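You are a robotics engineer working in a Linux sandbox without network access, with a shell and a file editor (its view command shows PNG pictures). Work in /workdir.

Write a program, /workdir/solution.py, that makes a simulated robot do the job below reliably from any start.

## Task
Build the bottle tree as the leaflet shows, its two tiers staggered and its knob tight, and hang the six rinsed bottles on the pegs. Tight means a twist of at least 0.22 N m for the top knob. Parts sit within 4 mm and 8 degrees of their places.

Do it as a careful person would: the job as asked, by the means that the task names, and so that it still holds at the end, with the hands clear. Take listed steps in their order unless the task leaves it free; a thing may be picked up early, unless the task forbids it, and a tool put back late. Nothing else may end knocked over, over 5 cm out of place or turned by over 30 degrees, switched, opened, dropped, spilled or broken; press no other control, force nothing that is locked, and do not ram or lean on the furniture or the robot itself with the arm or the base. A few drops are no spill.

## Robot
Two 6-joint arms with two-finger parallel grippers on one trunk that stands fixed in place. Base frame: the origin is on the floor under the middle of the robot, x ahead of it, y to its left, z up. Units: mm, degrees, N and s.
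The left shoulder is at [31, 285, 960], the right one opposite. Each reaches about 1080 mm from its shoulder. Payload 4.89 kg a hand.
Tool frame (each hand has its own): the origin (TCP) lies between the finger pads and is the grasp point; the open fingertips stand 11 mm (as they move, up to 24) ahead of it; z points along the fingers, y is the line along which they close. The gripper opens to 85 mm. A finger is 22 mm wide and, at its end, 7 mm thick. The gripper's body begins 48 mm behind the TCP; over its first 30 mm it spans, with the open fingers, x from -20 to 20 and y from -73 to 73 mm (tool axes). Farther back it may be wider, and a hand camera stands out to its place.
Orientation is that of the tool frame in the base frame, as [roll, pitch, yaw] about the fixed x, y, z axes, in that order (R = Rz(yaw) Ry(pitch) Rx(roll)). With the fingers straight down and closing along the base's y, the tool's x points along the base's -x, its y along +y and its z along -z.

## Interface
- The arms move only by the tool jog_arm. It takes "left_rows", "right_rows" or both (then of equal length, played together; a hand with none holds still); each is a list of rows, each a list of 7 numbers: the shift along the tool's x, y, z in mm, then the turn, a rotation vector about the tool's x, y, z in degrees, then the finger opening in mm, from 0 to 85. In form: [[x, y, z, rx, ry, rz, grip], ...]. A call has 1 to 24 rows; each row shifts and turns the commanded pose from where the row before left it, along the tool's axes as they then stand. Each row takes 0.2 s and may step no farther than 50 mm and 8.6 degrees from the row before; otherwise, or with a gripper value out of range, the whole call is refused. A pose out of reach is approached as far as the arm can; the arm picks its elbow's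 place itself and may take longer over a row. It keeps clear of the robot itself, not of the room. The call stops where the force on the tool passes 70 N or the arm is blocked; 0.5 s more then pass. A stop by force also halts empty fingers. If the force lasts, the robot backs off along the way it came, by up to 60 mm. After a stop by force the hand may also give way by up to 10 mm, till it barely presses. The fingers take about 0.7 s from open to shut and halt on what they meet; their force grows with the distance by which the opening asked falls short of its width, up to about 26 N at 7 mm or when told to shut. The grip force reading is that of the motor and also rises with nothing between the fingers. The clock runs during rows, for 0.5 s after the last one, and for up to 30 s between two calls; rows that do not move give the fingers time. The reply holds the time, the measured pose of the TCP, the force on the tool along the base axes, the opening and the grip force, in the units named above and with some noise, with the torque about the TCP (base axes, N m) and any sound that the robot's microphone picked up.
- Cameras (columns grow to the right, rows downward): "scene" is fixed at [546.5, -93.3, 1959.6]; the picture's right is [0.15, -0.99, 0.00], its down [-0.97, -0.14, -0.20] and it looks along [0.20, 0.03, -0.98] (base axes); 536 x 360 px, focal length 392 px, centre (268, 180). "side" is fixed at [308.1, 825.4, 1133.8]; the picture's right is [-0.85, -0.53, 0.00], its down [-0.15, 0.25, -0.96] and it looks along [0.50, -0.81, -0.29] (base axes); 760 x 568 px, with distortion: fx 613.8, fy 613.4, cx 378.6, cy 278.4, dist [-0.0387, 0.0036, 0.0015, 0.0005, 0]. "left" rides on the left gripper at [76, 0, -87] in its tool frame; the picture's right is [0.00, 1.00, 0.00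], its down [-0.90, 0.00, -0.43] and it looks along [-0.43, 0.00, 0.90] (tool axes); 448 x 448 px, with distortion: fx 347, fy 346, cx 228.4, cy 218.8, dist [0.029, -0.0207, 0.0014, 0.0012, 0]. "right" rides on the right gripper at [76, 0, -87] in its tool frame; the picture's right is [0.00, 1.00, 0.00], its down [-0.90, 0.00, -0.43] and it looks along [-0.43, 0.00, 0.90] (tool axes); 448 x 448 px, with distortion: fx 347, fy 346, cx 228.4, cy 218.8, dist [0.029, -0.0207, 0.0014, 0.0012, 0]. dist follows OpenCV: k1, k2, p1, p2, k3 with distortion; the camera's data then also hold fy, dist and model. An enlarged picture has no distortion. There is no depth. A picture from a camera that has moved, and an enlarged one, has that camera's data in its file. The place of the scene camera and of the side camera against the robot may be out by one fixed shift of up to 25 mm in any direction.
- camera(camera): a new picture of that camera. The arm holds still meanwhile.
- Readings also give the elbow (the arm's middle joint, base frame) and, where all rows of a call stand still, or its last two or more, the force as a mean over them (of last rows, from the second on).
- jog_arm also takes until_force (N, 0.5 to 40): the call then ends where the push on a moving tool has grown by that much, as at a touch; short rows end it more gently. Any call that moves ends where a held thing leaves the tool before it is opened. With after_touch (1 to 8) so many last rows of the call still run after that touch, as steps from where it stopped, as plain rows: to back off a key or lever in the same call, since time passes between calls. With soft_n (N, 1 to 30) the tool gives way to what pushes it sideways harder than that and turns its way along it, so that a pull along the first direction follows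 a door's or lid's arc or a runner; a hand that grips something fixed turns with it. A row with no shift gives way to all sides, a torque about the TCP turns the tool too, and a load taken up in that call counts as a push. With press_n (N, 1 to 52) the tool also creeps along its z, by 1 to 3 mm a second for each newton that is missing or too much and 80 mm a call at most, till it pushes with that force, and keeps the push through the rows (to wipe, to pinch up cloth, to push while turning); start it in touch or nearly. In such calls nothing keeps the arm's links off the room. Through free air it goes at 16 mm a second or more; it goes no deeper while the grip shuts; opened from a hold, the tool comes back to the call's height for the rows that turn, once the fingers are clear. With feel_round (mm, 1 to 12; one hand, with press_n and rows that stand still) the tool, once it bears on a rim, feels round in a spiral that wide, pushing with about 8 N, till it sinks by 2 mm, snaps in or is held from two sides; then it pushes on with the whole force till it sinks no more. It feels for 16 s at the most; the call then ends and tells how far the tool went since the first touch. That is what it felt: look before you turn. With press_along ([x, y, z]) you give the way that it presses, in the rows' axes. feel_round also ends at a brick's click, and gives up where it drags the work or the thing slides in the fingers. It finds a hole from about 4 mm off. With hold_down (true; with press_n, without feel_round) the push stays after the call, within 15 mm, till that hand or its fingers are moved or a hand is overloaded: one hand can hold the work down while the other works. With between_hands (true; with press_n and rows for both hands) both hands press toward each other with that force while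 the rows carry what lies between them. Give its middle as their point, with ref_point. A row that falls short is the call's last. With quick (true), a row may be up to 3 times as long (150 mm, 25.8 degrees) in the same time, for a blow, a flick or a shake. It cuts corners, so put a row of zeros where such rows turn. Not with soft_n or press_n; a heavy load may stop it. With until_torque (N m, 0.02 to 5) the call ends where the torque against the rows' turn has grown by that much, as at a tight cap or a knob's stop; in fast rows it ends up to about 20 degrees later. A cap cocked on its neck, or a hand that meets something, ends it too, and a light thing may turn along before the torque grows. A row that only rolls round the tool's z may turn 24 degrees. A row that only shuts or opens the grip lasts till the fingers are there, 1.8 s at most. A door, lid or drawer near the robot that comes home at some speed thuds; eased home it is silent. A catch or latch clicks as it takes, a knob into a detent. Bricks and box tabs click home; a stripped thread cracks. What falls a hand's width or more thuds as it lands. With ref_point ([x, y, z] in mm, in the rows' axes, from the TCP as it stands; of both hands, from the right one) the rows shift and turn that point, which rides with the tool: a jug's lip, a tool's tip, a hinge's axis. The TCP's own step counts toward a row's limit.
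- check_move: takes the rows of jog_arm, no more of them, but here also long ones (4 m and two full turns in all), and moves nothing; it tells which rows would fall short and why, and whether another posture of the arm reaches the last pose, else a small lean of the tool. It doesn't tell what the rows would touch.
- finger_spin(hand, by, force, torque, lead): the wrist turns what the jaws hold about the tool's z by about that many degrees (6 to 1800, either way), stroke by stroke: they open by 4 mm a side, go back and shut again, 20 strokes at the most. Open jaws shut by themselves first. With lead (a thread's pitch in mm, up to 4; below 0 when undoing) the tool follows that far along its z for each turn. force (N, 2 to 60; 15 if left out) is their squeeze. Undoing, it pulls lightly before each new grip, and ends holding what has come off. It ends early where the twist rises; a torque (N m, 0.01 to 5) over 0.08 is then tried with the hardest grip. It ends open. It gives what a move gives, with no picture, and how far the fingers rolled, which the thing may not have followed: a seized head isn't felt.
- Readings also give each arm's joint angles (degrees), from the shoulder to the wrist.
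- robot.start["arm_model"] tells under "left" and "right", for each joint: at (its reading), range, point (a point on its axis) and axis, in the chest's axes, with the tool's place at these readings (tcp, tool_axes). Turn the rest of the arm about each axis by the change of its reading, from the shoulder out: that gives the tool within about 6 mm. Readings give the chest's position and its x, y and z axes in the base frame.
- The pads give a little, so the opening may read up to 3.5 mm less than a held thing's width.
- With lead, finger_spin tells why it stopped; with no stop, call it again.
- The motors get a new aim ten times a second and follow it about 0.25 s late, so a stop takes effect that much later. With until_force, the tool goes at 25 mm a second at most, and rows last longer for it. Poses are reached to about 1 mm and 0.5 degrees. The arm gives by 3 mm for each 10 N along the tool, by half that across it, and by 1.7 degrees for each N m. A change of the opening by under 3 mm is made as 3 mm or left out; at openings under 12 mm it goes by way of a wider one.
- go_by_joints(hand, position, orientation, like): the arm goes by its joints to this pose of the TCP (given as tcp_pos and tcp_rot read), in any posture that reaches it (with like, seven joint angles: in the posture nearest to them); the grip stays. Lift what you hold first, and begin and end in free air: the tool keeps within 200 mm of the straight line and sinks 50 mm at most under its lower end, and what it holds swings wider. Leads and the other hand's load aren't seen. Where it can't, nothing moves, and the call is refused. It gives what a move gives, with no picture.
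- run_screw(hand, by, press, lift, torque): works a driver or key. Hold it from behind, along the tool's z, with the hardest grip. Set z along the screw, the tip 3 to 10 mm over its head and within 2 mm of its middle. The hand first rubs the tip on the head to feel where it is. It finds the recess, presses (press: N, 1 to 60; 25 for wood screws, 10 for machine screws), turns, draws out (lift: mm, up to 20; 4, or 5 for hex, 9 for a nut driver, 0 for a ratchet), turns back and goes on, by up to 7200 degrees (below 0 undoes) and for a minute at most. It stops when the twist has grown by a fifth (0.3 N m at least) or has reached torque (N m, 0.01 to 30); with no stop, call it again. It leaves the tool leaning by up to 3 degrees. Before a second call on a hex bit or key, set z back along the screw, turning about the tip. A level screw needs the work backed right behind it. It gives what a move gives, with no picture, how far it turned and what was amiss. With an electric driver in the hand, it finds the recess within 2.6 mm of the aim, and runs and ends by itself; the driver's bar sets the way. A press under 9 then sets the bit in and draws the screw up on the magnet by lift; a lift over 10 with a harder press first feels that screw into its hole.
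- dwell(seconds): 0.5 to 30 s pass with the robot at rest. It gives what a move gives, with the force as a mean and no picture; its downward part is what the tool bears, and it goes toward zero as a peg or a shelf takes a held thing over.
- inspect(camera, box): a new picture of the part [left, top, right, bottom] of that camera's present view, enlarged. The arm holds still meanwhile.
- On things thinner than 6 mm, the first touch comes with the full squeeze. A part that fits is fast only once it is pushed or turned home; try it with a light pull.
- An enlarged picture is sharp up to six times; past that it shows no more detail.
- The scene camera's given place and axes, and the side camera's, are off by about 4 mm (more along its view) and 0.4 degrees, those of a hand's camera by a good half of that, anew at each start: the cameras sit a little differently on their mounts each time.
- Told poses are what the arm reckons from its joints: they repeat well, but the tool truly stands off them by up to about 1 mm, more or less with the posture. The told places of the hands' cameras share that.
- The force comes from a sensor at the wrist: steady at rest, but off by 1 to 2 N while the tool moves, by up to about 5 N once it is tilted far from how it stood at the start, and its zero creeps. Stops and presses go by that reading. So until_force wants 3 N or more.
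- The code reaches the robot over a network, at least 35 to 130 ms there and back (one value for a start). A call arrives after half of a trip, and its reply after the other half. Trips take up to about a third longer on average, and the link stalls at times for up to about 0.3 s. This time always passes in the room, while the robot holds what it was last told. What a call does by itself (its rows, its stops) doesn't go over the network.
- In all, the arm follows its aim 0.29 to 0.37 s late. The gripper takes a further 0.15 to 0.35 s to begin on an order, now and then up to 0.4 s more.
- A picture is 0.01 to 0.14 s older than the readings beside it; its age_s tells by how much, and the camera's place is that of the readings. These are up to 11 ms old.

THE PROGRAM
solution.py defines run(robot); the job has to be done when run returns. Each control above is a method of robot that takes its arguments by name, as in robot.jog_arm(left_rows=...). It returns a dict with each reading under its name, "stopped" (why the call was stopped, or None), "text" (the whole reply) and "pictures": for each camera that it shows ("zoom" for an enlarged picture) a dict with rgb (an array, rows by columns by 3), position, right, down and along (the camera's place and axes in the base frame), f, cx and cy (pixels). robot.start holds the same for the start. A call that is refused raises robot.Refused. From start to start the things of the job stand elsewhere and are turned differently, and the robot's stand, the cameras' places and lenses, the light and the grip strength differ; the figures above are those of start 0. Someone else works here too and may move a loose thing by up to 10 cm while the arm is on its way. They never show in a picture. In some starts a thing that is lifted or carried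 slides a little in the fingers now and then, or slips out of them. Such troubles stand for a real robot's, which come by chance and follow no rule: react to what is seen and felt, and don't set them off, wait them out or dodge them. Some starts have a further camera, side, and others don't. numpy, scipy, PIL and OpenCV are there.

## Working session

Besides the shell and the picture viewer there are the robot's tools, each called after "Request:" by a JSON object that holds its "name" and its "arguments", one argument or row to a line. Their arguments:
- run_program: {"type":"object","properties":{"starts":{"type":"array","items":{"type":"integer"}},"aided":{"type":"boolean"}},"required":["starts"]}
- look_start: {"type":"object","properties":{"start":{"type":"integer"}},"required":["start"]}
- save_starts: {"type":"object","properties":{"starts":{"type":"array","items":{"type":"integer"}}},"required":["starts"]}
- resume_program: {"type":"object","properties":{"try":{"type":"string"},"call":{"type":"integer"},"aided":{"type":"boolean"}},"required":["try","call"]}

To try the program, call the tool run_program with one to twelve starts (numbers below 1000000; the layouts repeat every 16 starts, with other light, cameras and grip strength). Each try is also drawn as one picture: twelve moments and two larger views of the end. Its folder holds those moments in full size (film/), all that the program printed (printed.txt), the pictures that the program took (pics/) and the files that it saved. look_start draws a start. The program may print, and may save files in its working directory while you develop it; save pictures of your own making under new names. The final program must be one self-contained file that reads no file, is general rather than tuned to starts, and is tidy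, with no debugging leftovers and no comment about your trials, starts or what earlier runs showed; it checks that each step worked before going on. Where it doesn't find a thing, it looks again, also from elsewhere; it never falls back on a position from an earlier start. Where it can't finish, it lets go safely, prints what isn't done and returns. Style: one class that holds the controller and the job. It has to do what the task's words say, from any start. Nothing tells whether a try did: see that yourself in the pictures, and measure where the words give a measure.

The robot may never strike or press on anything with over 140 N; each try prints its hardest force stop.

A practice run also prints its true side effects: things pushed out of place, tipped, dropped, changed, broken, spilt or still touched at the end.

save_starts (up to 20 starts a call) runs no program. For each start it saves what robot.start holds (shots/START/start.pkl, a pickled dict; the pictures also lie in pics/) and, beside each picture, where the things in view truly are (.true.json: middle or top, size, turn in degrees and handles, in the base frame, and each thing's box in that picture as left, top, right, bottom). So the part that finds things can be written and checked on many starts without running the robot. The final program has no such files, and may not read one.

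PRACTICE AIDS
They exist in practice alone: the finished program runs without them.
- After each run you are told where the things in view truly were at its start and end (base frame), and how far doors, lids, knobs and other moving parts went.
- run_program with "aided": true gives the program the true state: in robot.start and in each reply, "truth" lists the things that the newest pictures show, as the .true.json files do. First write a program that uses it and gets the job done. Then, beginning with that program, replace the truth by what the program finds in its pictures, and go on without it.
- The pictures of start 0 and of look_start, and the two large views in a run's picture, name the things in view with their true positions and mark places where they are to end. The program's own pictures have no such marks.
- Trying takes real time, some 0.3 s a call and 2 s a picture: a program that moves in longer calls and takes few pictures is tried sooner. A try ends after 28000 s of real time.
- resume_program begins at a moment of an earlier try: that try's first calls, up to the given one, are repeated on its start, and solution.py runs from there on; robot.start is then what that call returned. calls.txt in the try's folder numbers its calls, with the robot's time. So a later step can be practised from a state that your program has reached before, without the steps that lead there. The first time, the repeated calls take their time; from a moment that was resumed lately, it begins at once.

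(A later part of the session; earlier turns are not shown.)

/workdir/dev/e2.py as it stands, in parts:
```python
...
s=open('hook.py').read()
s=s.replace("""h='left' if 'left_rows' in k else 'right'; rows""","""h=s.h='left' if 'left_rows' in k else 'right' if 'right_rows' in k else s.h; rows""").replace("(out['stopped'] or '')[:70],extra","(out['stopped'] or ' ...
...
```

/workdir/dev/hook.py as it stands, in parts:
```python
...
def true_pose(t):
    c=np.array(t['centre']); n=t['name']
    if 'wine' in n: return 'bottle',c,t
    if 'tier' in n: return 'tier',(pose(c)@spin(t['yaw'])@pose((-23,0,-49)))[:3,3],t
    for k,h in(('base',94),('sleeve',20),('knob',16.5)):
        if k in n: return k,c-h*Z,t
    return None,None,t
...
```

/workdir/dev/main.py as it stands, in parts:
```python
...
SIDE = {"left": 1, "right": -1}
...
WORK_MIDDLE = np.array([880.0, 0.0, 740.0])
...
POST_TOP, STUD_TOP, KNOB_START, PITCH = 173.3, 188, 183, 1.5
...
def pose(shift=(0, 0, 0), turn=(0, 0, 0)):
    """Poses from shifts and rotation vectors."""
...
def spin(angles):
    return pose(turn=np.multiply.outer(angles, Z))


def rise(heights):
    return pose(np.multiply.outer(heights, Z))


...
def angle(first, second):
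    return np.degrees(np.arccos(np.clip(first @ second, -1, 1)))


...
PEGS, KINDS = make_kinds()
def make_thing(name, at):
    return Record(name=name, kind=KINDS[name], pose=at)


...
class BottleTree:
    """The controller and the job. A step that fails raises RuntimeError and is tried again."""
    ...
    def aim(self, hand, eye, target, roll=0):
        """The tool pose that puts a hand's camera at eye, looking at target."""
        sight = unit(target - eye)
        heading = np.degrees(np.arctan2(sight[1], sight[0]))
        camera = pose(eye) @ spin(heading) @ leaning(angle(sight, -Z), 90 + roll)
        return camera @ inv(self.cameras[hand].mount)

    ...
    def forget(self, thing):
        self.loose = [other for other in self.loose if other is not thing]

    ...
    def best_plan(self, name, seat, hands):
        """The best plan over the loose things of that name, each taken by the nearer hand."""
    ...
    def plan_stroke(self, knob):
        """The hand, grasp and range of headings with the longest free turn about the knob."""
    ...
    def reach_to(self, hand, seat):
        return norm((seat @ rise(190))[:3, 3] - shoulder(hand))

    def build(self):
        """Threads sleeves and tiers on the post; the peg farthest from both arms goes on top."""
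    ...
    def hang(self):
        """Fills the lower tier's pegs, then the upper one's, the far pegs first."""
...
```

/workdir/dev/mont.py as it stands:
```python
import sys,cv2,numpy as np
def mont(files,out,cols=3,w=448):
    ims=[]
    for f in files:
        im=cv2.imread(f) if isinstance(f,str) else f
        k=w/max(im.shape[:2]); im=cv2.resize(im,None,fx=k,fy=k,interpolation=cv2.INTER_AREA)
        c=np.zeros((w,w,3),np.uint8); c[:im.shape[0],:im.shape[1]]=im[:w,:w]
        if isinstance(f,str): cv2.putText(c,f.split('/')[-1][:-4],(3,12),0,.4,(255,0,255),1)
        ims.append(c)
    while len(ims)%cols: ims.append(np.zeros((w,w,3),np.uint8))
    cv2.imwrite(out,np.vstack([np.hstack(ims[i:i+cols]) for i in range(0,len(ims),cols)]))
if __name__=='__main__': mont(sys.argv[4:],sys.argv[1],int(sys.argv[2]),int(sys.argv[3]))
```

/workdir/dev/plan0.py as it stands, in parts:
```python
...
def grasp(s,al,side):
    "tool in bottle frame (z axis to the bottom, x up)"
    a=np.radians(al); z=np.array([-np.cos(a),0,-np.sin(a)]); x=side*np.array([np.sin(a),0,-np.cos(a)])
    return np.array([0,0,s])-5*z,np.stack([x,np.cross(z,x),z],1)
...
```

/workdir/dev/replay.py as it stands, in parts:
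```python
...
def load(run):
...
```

Request:
{"name": "run_program", "arguments": {
  "starts": [0,1,2,3,4,5],
  "aided": true
}}

```text
start 0: the program ran to its end; ended at 234 s after 168 calls; force stops 0; side effects: none; picture: runs/014_start0/film.png
truly, at the start (base frame, mm): bottle tree base middle [888.0, -59.0, 834.0], turned -86.0 degrees; spacer sleeve middle [680.0, 115.0, 760.0], turned -6.0 degrees; peg tier middle [1047.0, 222.0, 789.0], turned -99.0 degrees; small wine bottle middle [787.0, 395.0, 773.0], turned -89.0 degrees; small wine bottle middle [789.0, 307.0, 773.0], turned -89.0 degrees; small wine bottle middle [790.0, 219.0, 773.0], turned -89.0 degrees; spacer sleeve middle [662.0, -176.0, 760.0], turned 74.0 degrees; peg tier middle [973.0, -342.0, 789.0], turned -97.0 degrees; small wine bottle middle [749.0, -261.0, 773.0], turned -93.0 degrees; small wine bottle middle [744.0, -349.0, 773.0], turned -93.0 degrees; small wine bottle middle [740.0, -437.0, 773.0], turned -93.0 degrees; top knob middle [687.0, -55.0, 756.0], turned -125.0 degrees; bottle cradle middle [751.0, 304.0, 746.0], turned -89.0 degrees; bottle cradle middle [706.0, -349.0, 746.0], turned -93.0 degrees
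truly, at the end (base frame, mm): bottle tree base middle [888.0, -59.0, 834.0], turned -86.0 degrees; spacer sleeve middle [979.0, -57.0, 768.0], turned 139.0 degrees; peg tier middle [1042.0, 176.0, 774.0], turned -101.0 degrees; small wine bottle middle [787.0, 395.0, 773.0], turned -89.0 degrees; small wine bottle middle [789.0, 307.0, 773.0], turned -89.0 degrees; small wine bottle middle [790.0, 219.0, 773.0], turned -89.0 degrees; spacer sleeve middle [835.0, -111.0, 768.0], turned 132.0 degrees; peg tier middle [998.0, -278.0, 774.0], turned -88.0 degrees; small wine bottle middle [871.0, -228.0, 774.0], turned -48.0 degrees; small wine bottle middle [894.0, -282.0, 767.0], turned -32.0 degrees; small wine bottle middle [740.0, -436.0, 773.0], turned -93.0 degrees; top knob middle [830.0, -54.0, 764.0], turned -78.0 degrees; bottle cradle middle [706.0, -349.0, 746.0], turned -93.0 degrees
dropped at (881.6 -186.3 950.5)
tier dropped
[('g tier', [997.0, -277.0, 774.0], [155.0, 176.0, 98.0])]
dropped at (888.2 -61.6 966.1)
sleeve dropped
[('sleeve', [835.0, -111.0, 768.0], [40.0, 40.0, 40.0])]
dropped at (810.6 -33.2 990.0)
knob dropped
[('p knob', [830.0, -54.0, 764.0], [40.0, 40.0, 33.0])]
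dropped at (895.8 -289.2 900.7)
bottle dropped
[('e base', [888.0, -59.0, 834.0], [250.0, 250.0, 188.0]), ('bottle', [893.0, -281.0, 767.0], [54.0, 54.0, 190.0])]
dropped at (828.0 -23.3 1026.5)
sleeve dropped
[('sleeve', [979.0, -57.0, 767.0], [40.0, 40.0, 40.0]), ('sleeve', [835.0, -111.0, 768.0], [40.0, 40.0, 40.0])]
dropped at (965.4 185.8 938.6)
tier dropped
[('g tier', [1042.0, 176.0, 774.0], [155.0, 176.0, 98.0]), ('g tier', [998.0, -278.0, 774.0], [155.0, 176.0, 98.0])]
dropped at (857.9 -230.9 886.6)
bottle dropped
[('e base', [888.0, -59.0, 834.0], [250.0, 250.0, 188.0]), ('bottle', [871.0, -228.0, 774.0], [54.0, 54.0, 190.0]), ('bottle', [894.0, -282.0, 767.0], [54.0, 54.0, 190.0])]

start 1: the program crashed; ended at 50 s after 30 calls; force stops 0; side effects: none; picture: runs/014_start1/film.png
truly, at the start (base frame, mm): bottle tree base middle [880.0, -64.0, 834.0], turned -83.0 degrees; spacer sleeve middle [667.0, 99.0, 760.0], turned -128.0 degrees; peg tier middle [1067.0, 205.0, 789.0], turned 97.0 degrees; small wine bottle middle [739.0, 371.0, 773.0], turned -84.0 degrees; small wine bottle middle [748.0, 283.0, 773.0], turned -84.0 degrees; small wine bottle middle [756.0, 196.0, 773.0], turned -84.0 degrees; spacer sleeve middle [661.0, -125.0, 760.0], turned 110.0 degrees; peg tier middle [949.0, -353.0, 789.0], turned -93.0 degrees; small wine bottle middle [753.0, -260.0, 773.0], turned -90.0 degrees; small wine bottle middle [753.0, -348.0, 773.0], turned -90.0 degrees; small wine bottle middle [753.0, -436.0, 773.0], turned -90.0 degrees; top knob middle [652.0, -39.0, 756.0], turned 10.0 degrees; bottle cradle middle [710.0, 277.0, 746.0], turned -84.0 degrees; bottle cradle middle [715.0, -350.0, 746.0], turned -90.0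 degrees
truly, at the end (base frame, mm): bottle tree base middle [965.0, -110.0, 834.0], turned -81.0 degrees; spacer sleeve middle [667.0, 99.0, 760.0], turned -128.0 degrees; peg tier middle [1067.0, 205.0, 789.0], turned 97.0 degrees; small wine bottle middle [739.0, 371.0, 773.0], turned -84.0 degrees; small wine bottle middle [748.0, 283.0, 773.0], turned -84.0 degrees; small wine bottle middle [756.0, 196.0, 773.0], turned -84.0 degrees; spacer sleeve middle [661.0, -125.0, 760.0], turned 110.0 degrees; peg tier middle [949.0, -353.0, 789.0], turned -93.0 degrees; small wine bottle middle [753.0, -260.0, 773.0], turned -90.0 degrees; small wine bottle middle [753.0, -348.0, 773.0], turned -90.0 degrees; small wine bottle middle [753.0, -436.0, 773.0], turned -90.0 degrees; top knob middle [652.0, -39.0, 756.0], turned 10.0 degrees; bottle cradle middle [710.0, 277.0, 746.0], turned -84.0 degrees; bottle cradle middle [715.0, -350.0, 746.0], turned -90.0 degrees
Traceback (most recent call last):
  File "solution.py", line 1245, in run
    s=Drop(Spy(robot)); s.calibrate(); s.survey('sleeve'); rnd=random.Random(int(s.base.pose[0,3]*100))
                        ~~~~~~~~~~~^^
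  File "solution.py", line 765, in calibrate
    raise RuntimeError("the base could not be measured")
RuntimeError: the base could not be measured

start 2: the program ran to its end; ended at 231 s after 169 calls; force stops 0; side effects: none; picture: runs/014_start2/film.png
truly, at the start (base frame, mm): bottle tree base middle [866.0, -71.0, 834.0], turned -93.0 degrees; spacer sleeve middle [666.0, 73.0, 760.0], turned -60.0 degrees; peg tier middle [1010.0, 248.0, 789.0], turned 63.0 degrees; small wine bottle middle [749.0, 368.0, 773.0], turned -95.0 degrees; small wine bottle middle [741.0, 280.0, 773.0], turned -95.0 degrees; small wine bottle middle [733.0, 192.0, 773.0], turned -95.0 degrees; spacer sleeve middle [677.0, -113.0, 760.0], turned -118.0 degrees; peg tier middle [961.0, -367.0, 789.0], turned -108.0 degrees; small wine bottle middle [741.0, -278.0, 773.0], turned -93.0 degrees; small wine bottle middle [736.0, -366.0, 773.0], turned -93.0 degrees; small wine bottle middle [731.0, -454.0, 773.0], turned -93.0 degrees; top knob middle [684.0, -28.0, 756.0], turned -131.0 degrees; bottle cradle middle [698.0, -366.0, 746.0], turned -93.0 degrees; bottle cradle middle [703.0, 281.0, 746.0], turned -95.0 degrees
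truly, at the end (base frame, mm): bottle tree base middle [866.0, -71.0, 834.0], turned -93.0 degrees; spacer sleeve middle [208.0, 69.0, 65.0], turned -114.0 degrees; peg tier middle [882.0, 130.0, 774.0], turned 67.0 degrees; small wine bottle middle [748.0, 366.0, 773.0], turned -96.0 degrees; small wine bottle middle [850.0, 192.0, 775.0], turned -136.0 degrees; small wine bottle middle [776.0, 120.0, 767.0], turned 94.0 degrees; spacer sleeve middle [868.0, -6.0, 768.0], turned -6.0 degrees; peg tier middle [1005.0, -283.0, 774.0], turned -83.0 degrees; small wine bottle middle [741.0, -278.0, 773.0], turned -93.0 degrees; small wine bottle middle [736.0, -366.0, 773.0], turned -93.0 degrees; small wine bottle middle [731.0, -454.0, 773.0], turned -93.0 degrees; top knob middle [795.0, -109.0, 764.0], turned 72.0 degrees; bottle cradle middle [698.0, -366.0, 746.0], turned -93.0 degrees; bottle cradle middle [703.0, 281.0, 746.0], turned -95.0 degrees
dropped at (858.5 60.5 961.4)
tier dropped
[('g tier', [870.0, 155.0, 774.0], [155.0, 176.0, 98.0])]
dropped at (667.3 73.5 936.5)
sleeve dropped
[('sleeve', [208.0, 69.0, 65.0], [40.0, 40.0, 40.0])]
dropped at (865.7 -70.2 966.7)
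knob dropped
[('p knob', [795.0, -109.0, 765.0], [40.0, 40.0, 33.0])]
dropped at (877.0 204.6 889.2)
bottle dropped
[('e base', [866.0, -71.0, 834.0], [250.0, 250.0, 188.0]), ('bottle', [857.0, 198.0, 776.0], [54.0, 54.0, 190.0])]
dropped at (806.5 -33.4 1026.0)
sleeve dropped
[('sleeve', [208.0, 69.0, 65.0], [40.0, 40.0, 40.0]), ('sleeve', [868.0, -6.0, 768.0], [40.0, 40.0, 40.0])]
dropped at (825.6 -103.3 990.1)
tier dropped
[('g tier', [869.0, 144.0, 772.0], [155.0, 176.0, 98.0]), ('g tier', [1005.0, -283.0, 774.0], [155.0, 176.0, 98.0])]
dropped at (793.3 160.1 918.2)
bottle dropped
[('e base', [866.0, -71.0, 834.0], [250.0, 250.0, 188.0]), ('bottle', [850.0, 192.0, 775.0], [54.0, 54.0, 190.0]), ('bottle', [776.0, 120.0, 767.0], [54.0, 54.0, 190.0])]

start 3: the program ran to its end; ended at 220 s after 167 calls; force stops 0; side effects: tree tier was dropped, not set down; tree tier was dropped, not set down; tree bottle was dropped, not set down; tree bottle was dropped, not set down; picture: runs/014_start3/film.png
truly, at the start (base frame, mm): bottle tree base middle [874.0, -5.0, 834.0], turned -85.0 degrees; spacer sleeve middle [697.0, 107.0, 760.0], turned 13.0 degrees; peg tier middle [1005.0, 264.0, 789.0], turned 51.0 degrees; small wine bottle middle [735.0, 391.0, 773.0], turned -87.0 degrees; small wine bottle middle [741.0, 303.0, 773.0], turned -87.0 degrees; small wine bottle middle [746.0, 216.0, 773.0], turned -87.0 degrees; spacer sleeve middle [663.0, -73.0, 760.0], turned -52.0 degrees; peg tier middle [956.0, -320.0, 789.0], turned -84.0 degrees; small wine bottle middle [734.0, -205.0, 773.0], turned -90.0 degrees; small wine bottle middle [733.0, -293.0, 773.0], turned -90.0 degrees; small wine bottle middle [732.0, -381.0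, 773.0], turned -90.0 degrees; top knob middle [685.0, 25.0, 756.0], turned -121.0 degrees; bottle cradle middle [703.0, 299.0, 746.0], turned -87.0 degrees; bottle cradle middle [695.0, -295.0, 746.0], turned -90.0 degrees
truly, at the end (base frame, mm): bottle tree base middle [874.0, -5.0, 834.0], turned -85.0 degrees; spacer sleeve middle [841.0, 137.0, 759.0], turned 7.0 degrees; peg tier middle [929.0, 79.0, 790.0], turned 2.0 degrees; small wine bottle middle [735.0, 391.0, 773.0], turned -86.0 degrees; small wine bottle middle [827.0, 267.0, 768.0], turned -118.0 degrees; small wine bottle middle [746.0, 212.0, 773.0], turned -87.0 degrees; spacer sleeve middle [811.0, -10.0, 768.0], turned -5.0 degrees; peg tier middle [893.0, -94.0, 797.0], turned -109.0 degrees; small wine bottle middle [734.0, -209.0, 773.0], turned -91.0 degrees; small wine bottle middle [757.0, -106.0, 767.0], turned -150.0 degrees; small wine bottle middle [732.0, -381.0, 773.0], turned -90.0 degrees; top knob middle [776.0, 9.0, 768.0], turned -93.0 degrees; bottle cradle middle [695.0, -295.0, 746.0], turned -90.0 degrees; bottle cradle middle [703.0, 299.0, 746.0], turned -86.0 degrees
dropped at (803.1 29.0 1009.5)
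tier dropped
[('g tier', [929.0, 79.0, 790.0], [155.0, 176.0, 98.0])]
dropped at (841.9 -23.0 960.8)
sleeve dropped
[('sleeve', [811.0, -6.0, 768.0], [40.0, 40.0, 40.0])]
dropped at (796.7 -24.1 990.7)
knob dropped
[('p knob', [776.0, 9.0, 768.0], [40.0, 40.0, 33.0])]
dropped at (832.3 263.3 922.4)
bottle dropped
[('e base', [874.0, -5.0, 834.0], [250.0, 250.0, 188.0]), ('bottle', [827.0, 267.0, 768.0], [54.0, 54.0, 190.0])]
dropped at (695.3 104.4 935.6)
sleeve dropped
[('sleeve', [841.0, 137.0, 759.0], [40.0, 40.0, 40.0]), ('sleeve', [811.0, -10.0, 767.0], [40.0, 40.0, 40.0])]
dropped at (804.6 29.6 1010.0)
tier dropped
[('g tier', [929.0, 79.0, 790.0], [155.0, 176.0, 98.0]), ('g tier', [893.0, -94.0, 797.0], [155.0, 176.0, 98.0])]
dropped at (741.8 -145.1 926.7)
bottle dropped
[('e base', [874.0, -5.0, 834.0], [250.0, 250.0, 188.0]), ('bottle', [827.0, 267.0, 768.0], [54.0, 54.0, 190.0]), ('bottle', [757.0, -106.0, 767.0], [54.0, 54.0, 190.0])]

start 4: the program crashed; ended at 49 s after 30 calls; force stops 0; side effects: none; picture: runs/014_start4/film.png
truly, at the start (base frame, mm): bottle tree base middle [881.0, 15.0, 834.0], turned -85.0 degrees; spacer sleeve middle [666.0, 83.0, 760.0], turned -11.0 degrees; peg tier middle [1010.0, 305.0, 789.0], turned 103.0 degrees; small wine bottle middle [751.0, 397.0, 773.0], turned -94.0 degrees; small wine bottle middle [744.0, 310.0, 773.0], turned -94.0 degrees; small wine bottle middle [737.0, 222.0, 773.0], turned -94.0 degrees; spacer sleeve middle [654.0, -118.0, 760.0], turned -93.0 degrees; peg tier middle [946.0, -307.0, 789.0], turned -87.0 degrees; small wine bottle middle [741.0, -239.0, 773.0], turned -89.0 degrees; small wine bottle middle [742.0, -327.0, 773.0], turned -89.0 degrees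; small wine bottle middle [742.0, -415.0, 773.0], turned -89.0 degrees; top knob middle [668.0, 8.0, 756.0], turned -132.0 degrees; bottle cradle middle [704.0, -330.0, 746.0], turned -89.0 degrees; bottle cradle middle [706.0, 310.0, 746.0], turned -94.0 degrees
truly, at the end (base frame, mm): bottle tree base middle [957.0, 44.0, 834.0], turned -86.0 degrees; spacer sleeve middle [666.0, 83.0, 760.0], turned -11.0 degrees; peg tier middle [1010.0, 305.0, 789.0], turned 103.0 degrees; small wine bottle middle [751.0, 397.0, 773.0], turned -94.0 degrees; small wine bottle middle [744.0, 310.0, 773.0], turned -94.0 degrees; small wine bottle middle [737.0, 222.0, 773.0], turned -94.0 degrees; spacer sleeve middle [654.0, -118.0, 760.0], turned -93.0 degrees; peg tier middle [946.0, -307.0, 789.0], turned -87.0 degrees; small wine bottle middle [741.0, -239.0, 773.0], turned -89.0 degrees; small wine bottle middle [742.0, -327.0, 773.0], turned -89.0 degrees; small wine bottle middle [742.0, -415.0, 773.0], turned -89.0 degrees; top knob middle [668.0, 8.0, 756.0], turned -132.0 degrees; bottle cradle middle [704.0, -330.0, 746.0], turned -89.0 degrees; bottle cradle middle [706.0, 310.0, 746.0], turned -94.0 degrees
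Traceback (most recent call last):
  File "solution.py", line 1245, in run
    s=Drop(Spy(robot)); s.calibrate(); s.survey('sleeve'); rnd=random.Random(int(s.base.pose[0,3]*100))
                        ~~~~~~~~~~~^^
  File "solution.py", line 765, in calibrate
    raise RuntimeError("the base could not be measured")
RuntimeError: the base could not be measured

start 5: the program ran to its end; ended at 230 s after 169 calls; force stops 0; side effects: none; picture: runs/014_start5/film.png
truly, at the start (base frame, mm): bottle tree base middle [865.0, 1.0, 834.0], turned -93.0 degrees; spacer sleeve middle [669.0, 101.0, 760.0], turned -81.0 degrees; peg tier middle [968.0, 269.0, 789.0], turned -91.0 degrees; small wine bottle middle [735.0, 396.0, 773.0], turned -92.0 degrees; small wine bottle middle [732.0, 308.0, 773.0], turned -92.0 degrees; small wine bottle middle [730.0, 220.0, 773.0], turned -92.0 degrees; spacer sleeve middle [683.0, -73.0, 760.0], turned 25.0 degrees; peg tier middle [982.0, -275.0, 789.0], turned -70.0 degrees; small wine bottle middle [746.0, -243.0, 773.0], turned -94.0 degrees; small wine bottle middle [740.0, -331.0, 773.0], turned -94.0 degrees; small wine bottle middle [733.0, -418.0, 773.0], turned -94.0 degrees; top knob middle [665.0, 4.0, 756.0], turned -52.0 degrees; bottle cradle middle [694.0, 307.0, 746.0], turned -92.0 degrees; bottle cradle middle [701.0, -330.0, 746.0], turned -94.0 degrees
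truly, at the end (base frame, mm): bottle tree base middle [865.0, 1.0, 834.0], turned -93.0 degrees; spacer sleeve middle [719.0, 16.0, 760.0], turned 116.0 degrees; peg tier middle [971.0, 326.0, 804.0], turned -102.0 degrees; small wine bottle middle [734.0, 396.0, 773.0], turned -92.0 degrees; small wine bottle middle [841.0, 153.0, 767.0], turned -70.0 degrees; small wine bottle middle [730.0, 217.0, 773.0], turned -92.0 degrees; spacer sleeve middle [798.0, 59.0, 768.0], turned 78.0 degrees; peg tier middle [906.0, -185.0, 806.0], turned -67.0 degrees; small wine bottle middle [746.0, -243.0, 773.0], turned -94.0 degrees; small wine bottle middle [740.0, -331.0, 773.0], turned -94.0 degrees; small wine bottle middle [733.0, -418.0, 773.0], turned -94.0 degrees; top knob middle [837.0, 27.0, 773.0], turned -44.0 degrees; bottle cradle middle [694.0, 307.0, 746.0], turned -92.0 degrees; bottle cradle middle [701.0, -330.0, 746.0], turned -94.0 degrees
dropped at (881.3 218.5 939.7)
tier dropped
[('g tier', [971.0, 326.0, 804.0], [155.0, 176.0, 98.0])]
dropped at (749.1 63.0 917.6)
sleeve dropped
[]
dropped at (865.2 1.4 966.7)
knob dropped
[('p knob', [834.0, 27.0, 772.0], [40.0, 40.0, 33.0])]
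dropped at (796.9 163.1 943.4)
bottle dropped
[('e base', [865.0, 1.0, 834.0], [250.0, 250.0, 188.0]), ('bottle', [841.0, 153.0, 767.0], [54.0, 54.0, 190.0])]
dropped at (865.4 0.0 966.1)
sleeve dropped
[('sleeve', [719.0, 16.0, 760.0], [40.0, 40.0, 40.0]), ('sleeve', [798.0, 59.0, 768.0], [40.0, 40.0, 40.0])]
dropped at (829.4 -255.0 939.9)
tier dropped
[('g tier', [971.0, 326.0, 804.0], [155.0, 176.0, 98.0]), ('g tier', [906.0, -185.0, 806.0], [155.0, 176.0, 98.0])]
dropped at (715.3 218.0 908.8)
bottle dropped
[('e base', [865.0, 1.0, 834.0], [250.0, 250.0, 188.0]), ('bottle', [841.0, 153.0, 767.0], [54.0, 54.0, 190.0]), ('bottle', [730.0, 217.0, 773.0], [54.0, 54.0, 190.0])]
```

```bash
cd /workdir/dev
python3 - <<'E'
from replay import *
ims=[]
for n in (0,2,3,5):
    D=pickle.load(open(f'/workdir/runs/014_start{n}/drop.pkl','rb'))
    ims.append(np.clip(D['shots'][0].rgb,0,255)[:260,90:450,::-1].astype(np.uint8))
    print(n,[(t['name'][-6:],t['centre'],t['yaw'],t['tilt'],t['foot_top_z']) for t in D['truth'] if t['name'][-4:] in('tier','eeve','knob')])
mont.mont(ims,'/tmp/a.png',2,900)
E
grep -v "^[0-9]" ../runs/014_start1/moves.txt | cut -c1-150; cut -c1-90 ../runs/014_start1/moves.txt | head -20
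```

```text
0 [('sleeve', [979.0, -57.0, 768.0], 139.0, 90, [744.0, 793.0]), ('g tier', [1042.0, 176.0, 774.0], -101.0, 59, [650.0, 897.0]), ('sleeve', [835.0, -111.0, 768.0], 132.0, 90, [741.0, 795.0]), ('g tier', [998.0, -278.0, 774.0], -88.0, 59, [650.0, 897.0]), ('p knob', [830.0, -54.0, 764.0], -78.0, 180, [748.0, 781.0])]
2 [('sleeve', [208.0, 69.0, 65.0], -114.0, 90, [37.0, 94.0]), ('g tier', [882.0, 130.0, 774.0], 67.0, 60, [650.0, 897.0]), ('sleeve', [868.0, -6.0, 768.0], -6.0, 90, [742.0, 794.0]), ('g tier', [1005.0, -283.0, 774.0], -83.0, 59, [650.0, 897.0]), ('p knob', [795.0, -109.0, 764.0], 72.0, 180, [748.0, 781.0])]
3 [('sleeve', [841.0, 137.0, 759.0], 7.0, 90, [731.0, 788.0]), ('g tier', [929.0, 79.0, 790.0], 2.0, 45, [674.0, 906.0]), ('sleeve', [811.0, -10.0, 768.0], -5.0, 90, [744.0, 793.0]), ('g tier', [893.0, -94.0, 797.0], -109.0, 0, [748.0, 846.0]), ('p knob', [776.0, 9.0, 768.0], -93.0, 89, [742.0, 794.0])]
5 [('sleeve', [719.0, 16.0, 760.0], 116.0, 180, [740.0, 780.0]), ('g tier', [971.0, 326.0, 804.0], -102.0, 59, [713.0, 896.0]), ('sleeve', [798.0, 59.0, 768.0], 78.0, 180, [748.0, 788.0]), ('g tier', [906.0, -185.0, 806.0], -67.0, 52, [715.0, 897.0]), ('p knob', [837.0, 27.0, 773.0], -44.0, 38, [747.0, 798.0])]
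  fit1 calibrate base seen 1963 sup 0.30 at (869.1 -60.3 743.3) moved (0.6 10.5 2.9 -0.0 0.0 -0.0) err (-10.9 3.7 3.3) yaw 23.0
  fit2 calibrate base seen 1456 sup 0.26 at (869.3 -61.0 743.6) moved (0.7 -0.2 0.3 0.0 -0.0 0.6) err (-69.7 35.0 3.6) yaw 21.6
  fit3 calibrate base seen 1459 sup 0.26 at (869.3 -61.1 743.3) moved (0.7 -0.5 0.0 0.0 -0.0 -12.4) err (-69.7 34.9 3.3) yaw 23.6
  fit4 calibrate base seen 1485 sup 0.26 at (869.6 -61.3 743.5) moved (1.0 -0.6 0.2 0.0 0.0 0.9) err (-69.4 34.7 3.5) yaw -8.1
  fit5 calibrate base seen 1449 sup 0.27 at (869.0 -61.0 743.5) moved (0.1 -0.7 0.1 0.0 -0.0 9.2) err (-70.0 35.0 3.5) yaw 15.2
  fit6 calibrate base seen 1451 sup 0.25 at (869.2 -61.0 743.5) moved (0.1 -0.7 0.1 -0.0 -0.0 -1.0) err (-69.8 35.0 3.5) yaw 20.0
  fit7 calibrate base seen 1461 sup 0.27 at (869.3 -61.2 743.3) moved (-0.0 -0.9 -0.1 0.0 -0.0 -10.8) err (-69.7 34.8 3.3) yaw 25.2
  fit8 calibrate base seen 1488 sup 0.26 at (869.7 -61.5 743.5) moved (-0.1 -1.4 0.2 0.0 0.0 -1.0) err (-69.3 34.5 3.5) yaw -10.0
  fit9 calibrate base seen 1450 sup 0.26 at (868.9 -60.9 743.4) moved (-0.6 -0.3 0.1 0.0 -0.0 9.3) err (-70.1 35.1 3.4) yaw 15.3
  fit10 calibrate base seen 3418 sup 0.28 at (869.4 -61.4 742.8) moved (0.1 -0.3 -0.5 -0.0 0.0 -4.2) err (-10.6 2.6 2.8) yaw 22.9
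1 2.3 r travel<park 8 (479.2 -327.6 1114.6) F (2.7 -0.5 2.0) M [-0.11, 0.45, 0.19] g 85.3 
2 4.9 l travel<park 9 (478.5 327.9 1113.5) F (-1.1 -0.4 -1.3) M [-0.01, -0.13, 0.08] g 85.
6 9.4 l travel<views_of_base 17 (872.3 77.8 932.1) F (0.1 -0.7 2.1) M [0.26, 0.02, 0.03] g
9 11.3 l travel<views_of_base 5 (734.8 136.3 1082.0) F (-0.3 -1.4 1.1) M [0.21, 0.0, 0.04]
10 16.6 l travel<views_of_base 23 (735.8 -141.9 933.7) F (-1.0 1.3 -2.0) M [0.01, -0.18, -
13 21.1 l travel<views_of_base 17 (716.9 51.8 1092.8) F (-0.6 -0.9 0.2) M [0.04, 0.11, 0.1
14 22.5 l travel<views_of_base 4 (716.3 50.9 943.2) F (-0.7 -1.4 0.7) M [0.11, 0.17, 0.16]
17 27.0 l travel<park 18 (478.6 328.6 1113.5) F (-0.8 -0.4 0.1) M [0.08, -0.01, 0.05] g 85
19 31.6 r travel<views_of_base 14 (850.9 -218.0 932.1) F (3.0 -0.1 2.5) M [-0.32, 0.32, 0.
22 34.5 r travel<views_of_base 6 (706.8 -254.7 1082.3) F (3.1 -0.3 2.2) M [-0.26, 0.33, 0.
23 40.1 r travel<views_of_base 24 (749.3 17.4 932.9) F (1.2 -0.9 -0.9) M [0.01, 0.0, 0.03]
26 44.4 r travel<views_of_base 17 (700.9 -171.6 1092.5) F (4.9 -0.7 2.4) M [-0.24, 0.46, 0
27 45.8 r travel<views_of_base 4 (702.6 -171.7 942.3) F (4.3 -0.3 2.7) M [-0.3, 0.48, 0.44
30 50.3 r travel<park 18 (478.9 -326.6 1114.9) F (3.2 0.4 1.9) M [-0.19, 0.5, 0.16] g 85.3
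  fit1 calibrate base seen 1963 sup 0.30 at (869.1 -60.3 743.3) moved (0.6 10.5 2.9 -0.0 0
  fit2 calibrate base seen 1456 sup 0.26 at (869.3 -61.0 743.6) moved (0.7 -0.2 0.3 0.0 -0
  fit3 calibrate base seen 1459 sup 0.26 at (869.3 -61.1 743.3) moved (0.7 -0.5 0.0 0.0 -0
  fit4 calibrate base seen 1485 sup 0.26 at (869.6 -61.3 743.5) moved (1.0 -0.6 0.2 0.0 0.
  fit5 calibrate base seen 1449 sup 0.27 at (869.0 -61.0 743.5) moved (0.1 -0.7 0.1 0.0 -0
  fit6 calibrate base seen 1451 sup 0.25 at (869.2 -61.0 743.5) moved (0.1 -0.7 0.1 -0.0 -
```

View /tmp/a.png

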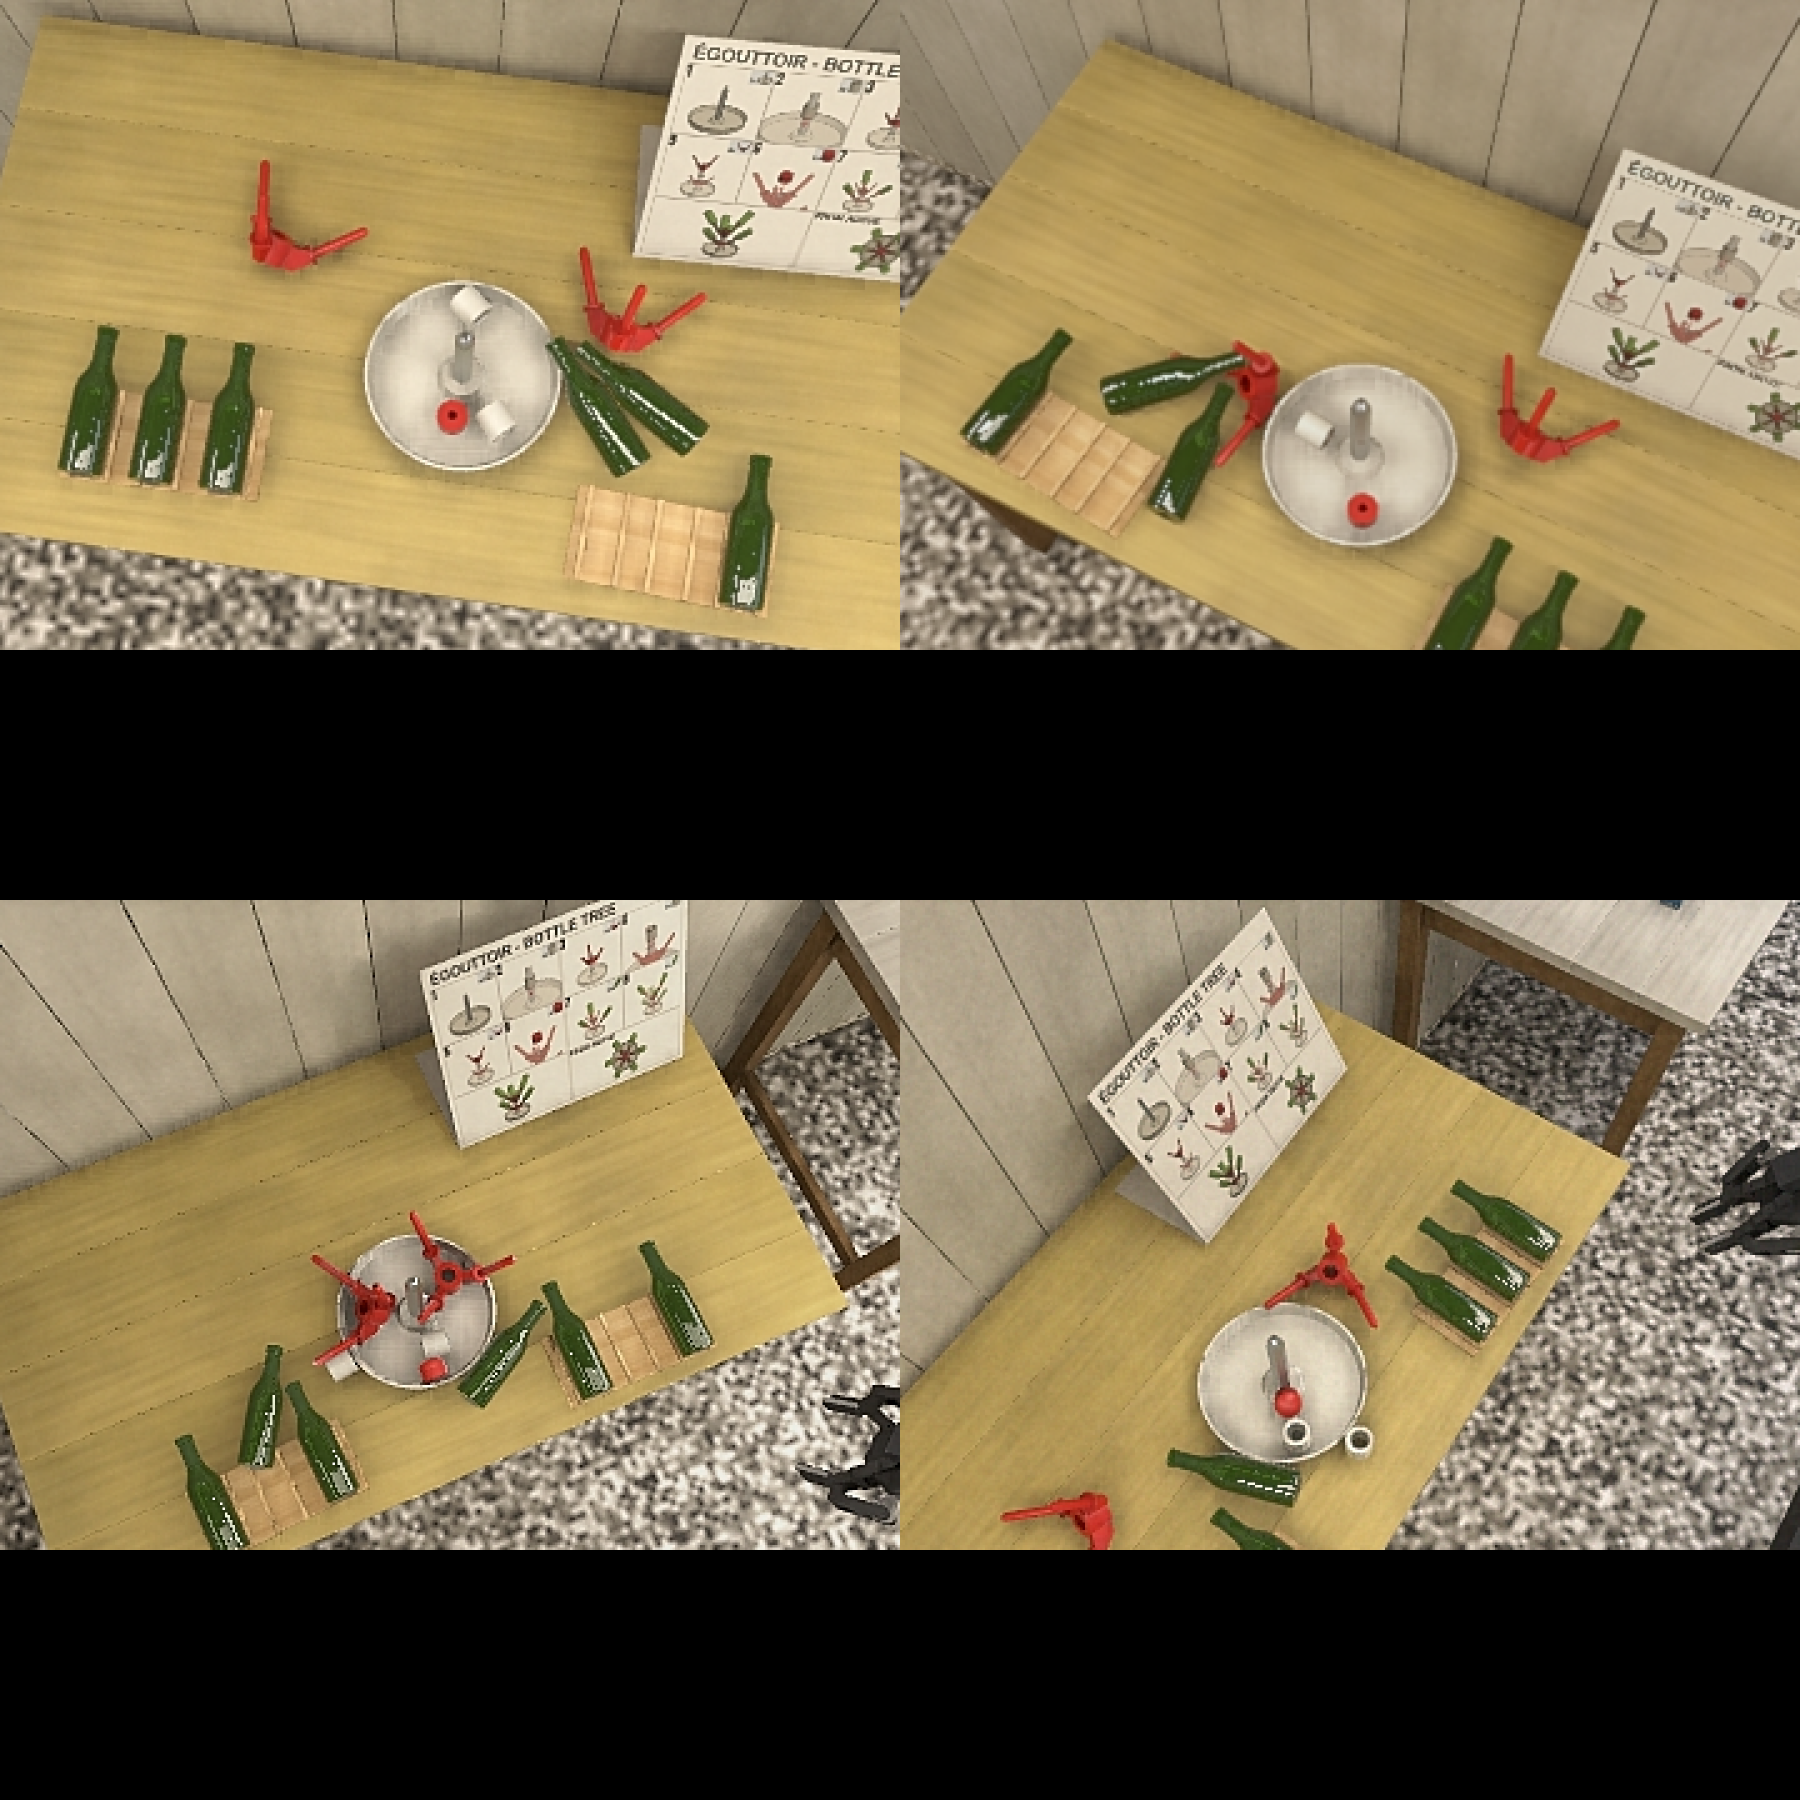

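```bash
cd /workdir/dev; cat > reach.py <<'E'
"offline: can every step be planned with the base at (x,y,yaw)?"
from replay import *
import multiprocessing as mp
class R: Refused=KeyError
def world(n):
    r=R(); r.start=pickle.load(open(f'/workdir/shots/{n}/start.pkl','rb')); s=BottleTree(r); s.table=740.
    for t in json.load(open(f'/workdir/shots/{n}/pics/000_scene.true.json'))['things']:
        k,c,_=true_pose(t)
        if k=='base': s.base=make_thing(k,pose(c)@spin(t['yaw']))
        elif k=='bottle': s.loose.append(make_thing(k,pose(c)@spin(t['yaw']-90)@pose(turn=90*Y)@rise(-95)))
        elif k and 'cradle' not in t['name']: s.loose.append(make_thing(k,pose(c)@spin(t['yaw'])))
    s.readings=dict(s.readings)
    for h in SIDE:
        at=s.aim(h,np.array([390,400*SIDE[h],1130]),WORK_MIDDLE+120*Z); s.readings[h+'_tcp_pos']=at[:3,3]; s.readings[h+'_tcp_rot']=Rotation.from_matrix(at[:3,:3]).as_euler('xyz',degrees=True)
    if hasattr(s,'note_layout'): s.note_layout()
    return s
def sim(a):
    n,x,y,yaw=a; s=world(n); s.base.pose=pose((x,y,740))@spin(yaw); out=[]
    def mount(name,carrier,place,hands=tuple(SIDE)):
        try:
            p=s.best_plan(name,carrier.pose@place,hands); out.append(f'{p.hand[0]}{p.cost:.0f}'); s.forget(p.thing)
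        except (RuntimeError,AttributeError): out.append('X'+name[0]); s.forget([t for t in s.loose if t.name==name][0])
        t=make_thing(name,carrier.pose@place); s.mounted.append(t); return t
    s.mount=mount; main.print=lambda *a:None
    s.build(); k=mount('knob',s.base,rise(KNOB_START))
    try: st=s.plan_stroke(k); out.append(f'[{st.sweep} lean{angle(st.grasp[:3,2],-Z):.0f}]')
    except RuntimeError: out.append('XSTROKE')
    k.pose=s.base.pose@rise(174); s.hang()
    return f'{a} '+' '.join(out)
if __name__=='__main__':
    A=[(4,x,y,yaw) for x in(930,960,990) for y in(0,60) for yaw in(-93,-70)]+[(4,900,0,-93)]
    with mp.Pool(2) as p:
        for r in p.imap(sim,A): print(r)
E
export OMP_NUM_THREADS=1 OPENBLAS_NUM_THREADS=1; time python3 reach.py; python3 - <<'E'
import json
print([[ (t['centre'][:2],t['yaw']) for t in json.load(open(f'/workdir/shots/{n}/pics/000_scene.true.json'))['things'] if 'base' in t['name']][0] for n in range(16)])
E
```

```text
(4, 930, 0, -93) l30 r5 r31 l6 l14 [80 lean25] r61 l14 r15 l54 r12 l15
(4, 930, 0, -70) l31 r5 l29 l7 r14 [80 lean25] l19 r14 l15 Xb r12 r14
(4, 930, 60, -93) l31 l6 r32 r5 l14 [115 lean25] Xb r13 l18 Xb l15 r17
(4, 930, 60, -70) l31 l6 r32 r5 r14 [115 lean25] l21 r14 r13 Xb l13 r14
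(4, 960, 0, -93) l31 r5 r31 l6 l15 XSTROKE Xb l13 r23 Xb r12 r13
(4, 960, 0, -70) l31 r6 l30 l8 r14 XSTROKE l23 r14 l15 Xb r14 r14
(4, 960, 60, -93) l31 l6 r34 r5 l14 [75 lean25] Xb r13 l18 Xb l15 r17
(4, 960, 60, -70) l31 l6 r34 r6 l15 [75 lean25] l21 r14 r13 Xb l13 r14
(4, 990, 0, -93) l32 r5 r33 l6 l17 XSTROKE Xb l13 r22 Xb r13 r13
(4, 990, 0, -70) l32 l6 l33 r6 r15 XSTROKE l62 r14 l15 Xb r20 r14
(4, 990, 60, -93) l31 l6 r41 r6 l15 XSTROKE Xb r13 l18 Xb l15 r17
(4, 990, 60, -70) l31 l6 r42 r7 l15 XSTROKE l43 r14 r13 Xb l13 r14
(4, 900, 0, -93) l30 r5 r31 l6 l14 [115 lean25] r40 l14 r15 l22 r12 l15
[([888.0, -59.0], -86.0), ([880.0, -64.0], -83.0), ([866.0, -71.0], -93.0), ([874.0, -5.0], -85.0), ([881.0, 15.0], -85.0), ([865.0, 1.0], -93.0), ([886.0, -44.0], -172.0), ([873.0, -34.0], -95.0), ([878.0, -39.0], -173.0), ([849.0, -66.0], 1.0), ([866.0, -6.0], -92.0), ([901.0, -59.0], -79.0), ([881.0, 55.0], -99.0), ([820.0, 45.0], -85.0), ([862.0, 2.0], -87.0), ([879.0, -50.0], -92.0)]
real	0m19.901s
user	0m30.164s
sys	0m7.055s
```

```bash
cd /workdir/dev; cat > reach2.py <<'E'
from reach import *
def far(s,at): return max(min(s.reach_to(h,p) for h in SIDE) for hh,t in((62,0),(62,60)) for p in at@rise(hh)@spin(t)@PEGS)
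if __name__=='__main__':
    rng=np.random.default_rng(0); s=world(4)
    print([ (n,round(far(s,world(n).base.pose))) for n in range(16)])
    A=[]
    for n in range(16):
        b=world(n).base.pose; yaw=np.degrees(np.arctan2(b[1,0],b[0,0]))
        for k in range(3):
            a=rng.uniform(-100,100); d=rng.uniform(40,100) if k else 0
            A.append((n,round(b[0,3]+d*np.cos(np.radians(a))),round(b[1,3]+d*np.sin(np.radians(a))),round(yaw)))
    A.sort(key=lambda a:far(s,pose((a[1],a[2],740))@spin(a[3])))
    with mp.Pool(2) as p:
        for a,r in zip(A,p.imap(sim,A)): print(round(far(s,pose((a[1],a[2],740))@spin(a[3]))),r)
E
export OMP_NUM_THREADS=1 OPENBLAS_NUM_THREADS=1; time python3 reach2.py
```

```text
[(0, 1041), (1, 1028), (2, 1041), (3, 1025), (4, 1039), (5, 1014), (6, 1069), (7, 1038), (8, 1063), (9, 1021), (10, 1015), (11, 1045), (12, 1024), (13, 993), (14, 1012), (15, 1043)]
993 (13, 820, 45, -85) l30 l6 l29 r5 l26 [190 lean0] l15 r13 l14 r14 l12 r15
998 (2, 851, -161, -93) r31 r7 l32 l4 r14 [190 lean0] r16 l13 l13 r20 r17 l17
1004 (9, 860, -155, 1) l31 l6 l32 r8 l14 [190 lean0] r14 l14 l14 r38 r13 l14
1009 (2, 861, -155, -93) r31 r7 l32 l4 r14 [190 lean0] r17 l13 l13 r25 r15 l17
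1012 (14, 862, 2, -87) r30 l5 l32 r7 l14 [135 lean15] l24 r13 l14 r17 l12 r15
1013 (13, 868, -39, -85) l30 r6 r29 l6 l20 [150 lean10] r26 l13 r14 l14 r11 l16
1014 (5, 865, 1, -93) r31 r4 r29 l5 l14 [135 lean15] r24 l13 r15 l17 r12 l16
1015 (10, 866, -6, -92) r30 r5 l42 l17 l14 [135 lean15] r24 l13 r15 l17 r12 l16
1017 (5, 849, 99, -93) r31 l5 r31 r4 l14 [190 lean0] l19 r13 l13 r16 l12 r16
1020 (7, 876, 27, -95) r31 r5 r30 l5 l14 [140 lean15] r24 l13 r15 l18 r12 l14
1021 (9, 849, -66, 1) r30 l6 l30 r7 l14 [190 lean0] r13 l15 l14 r49 r14 l14
1023 (15, 879, 18, -92) l31 l7 l29 r6 r18 [140 lean20] l33 r13 l18 r15 l14 r16
1023 (13, 861, 24, -85) l30 l6 l29 r6 Xk [150 lean10] l21 r13 l14 r17 l12 r15
1024 (12, 881, 55, -99) l30 r4 r29 l5 l14 [135 lean10] r23 l13 r15 l20 r12 l15
1025 (0, 878, -147, -86) l31 r7 l32 l5 r14 [190 lean0] r22 l13 r14 l45 r12 l16
1025 (3, 874, -5, -85) l31 l4 l30 r5 r14 [135 lean20] l24 r13 l15 r18 l12 r15
1028 (1, 880, -64, -83) l31 r5 l32 l11 r14 [145 lean10] r28 l13 r14 l16 r12 l15
1037 (14, 861, 72, -87) r31 l5 r36 r5 l14 [190 lean0] l16 r13 l14 r19 l12 r16
1038 (7, 873, -34, -95) r31 r5 r30 l5 l14 [145 lean15] r24 l13 r15 l18 r12 l15
1039 (4, 881, 15, -85) l30 r6 l29 l8 r14 [120 lean15] l24 r13 l15 r18 l12 r15
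1039 (10, 868, -66, -92) l31 r5 l47 l17 r14 [175 lean5] r19 l13 r14 l18 r12 l16
1041 (0, 888, -59, -86) l31 r6 l32 l5 r14 [140 lean15] r29 l13 r14 l18 r12 l15
1041 (14, 867, 68, -87) r31 l5 r36 r6 l14 [190 lean0] l18 r13 l14 r19 l12 r16
1041 (2, 866, -71, -93) r30 r6 r29 l4 l14 [190 lean0] r17 l13 r14 l19 r12 l16
1043 (15, 879, -50, -92) r30 r6 r31 l7 r17 [135 lean10] r25 l13 r14 l19 r12 l16
1044 (9, 894, -129, 1) l31 r6 r32 l6 l14 [165 lean5] r14 l14 l14 r101 r13 l14
1045 (11, 901, -59, -79) r31 l5 l29 r6 r14 [135 lean20] l21 r14 l15 r26 l13 r14
1053 (4, 902, -63, -85) l30 r5 r31 l6 r14 [135 lean20] r42 l14 r14 l25 r12 l16
1058 (12, 904, 16, -99) l31 r4 l31 l5 l14 [120 lean25] r26 l13 r15 l27 r12 l15
1063 (8, 878, -39, -173) r31 r5 r31 l9 l14 [140 lean15] r16 l14 l17 r78 r13 l14
1068 (3, 924, -47, -85) l31 r5 l33 l4 r14 [115 lean25] Xb l13 r20 l44 r11 r13
1069 (6, 886, -44, -172) r31 r5 r29 l5 l14 [145 lean20] r18 l14 l17 r98 r13 l14
1071 (3, 896, 64, -85) l31 l4 l31 r5 r14 [135 lean15] l25 r13 l15 r47 l12 r16
1072 (11, 926, -94, -79) l31 r6 r31 l5 r14 [120 lean20] Xb l13 r17 l49 r11 r13
1077 (5, 928, 49, -93) l31 l5 l30 r4 l14 [105 lean25] Xb r13 l18 r61 l11 r17
1079 (12, 937, 71, -99) l31 l5 l30 r4 l14 [110 lean25] Xb r13 l17 Xb l13 r17
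1079 (0, 917, -90, -86) l31 r6 l32 l5 r14 [130 lean20] r50 l13 r14 Xb r12 l16
1094 (10, 923, -79, -92) l31 r5 r38 l17 r14 [115 lean20] r57 l13 r15 Xb r12 l16
1100 (1, 958, -34, -83) r31 r7 l30 l10 r14 [55 lean25] Xb r13 l21 Xb r17 r15
1101 (8, 932, -73, -173) r31 r5 r30 l10 l14 [115 lean25] r20 l14 l18 Xb r13 r12
1104 (8, 939, -83, -173) l31 r5 l33 l10 r14 [110 lean25] r20 l14 l18 Xb r13 r12
1105 (6, 931, -62, -172) r31 r5 r29 l5 l14 [115 lean25] r20 l14 l17 Xb r13 r12
1112 (1, 975, -49, -83) r31 r8 r33 l10 r14 [30 lean25] Xb r13 l24 Xb r20 r15
1113 (6, 937, 6, -172) r31 r5 r30 l5 l14 [70 lean25] r18 l14 r15 Xb r13 l14
1114 (15, 970, -9, -92) r31 r6 r32 l7 r22 XSTROKE Xb l13 r21 Xb r12 r13
1115 (4, 948, 53, -85) l31 l6 r33 r5 l14 [85 lean25] l60 r13 l15 Xb l15 r15
1124 (11, 987, -74, -79) r31 l6 r33 r6 r14 XSTROKE Xb r14 l22 Xb r16 r14
1127 (7, 966, -39, -95) r31 r5 r31 l5 r15 [45 lean25] Xb l13 r23 Xb r12 r13
real	1m4.643s
user	1m48.107s
sys	0m18.283s
```

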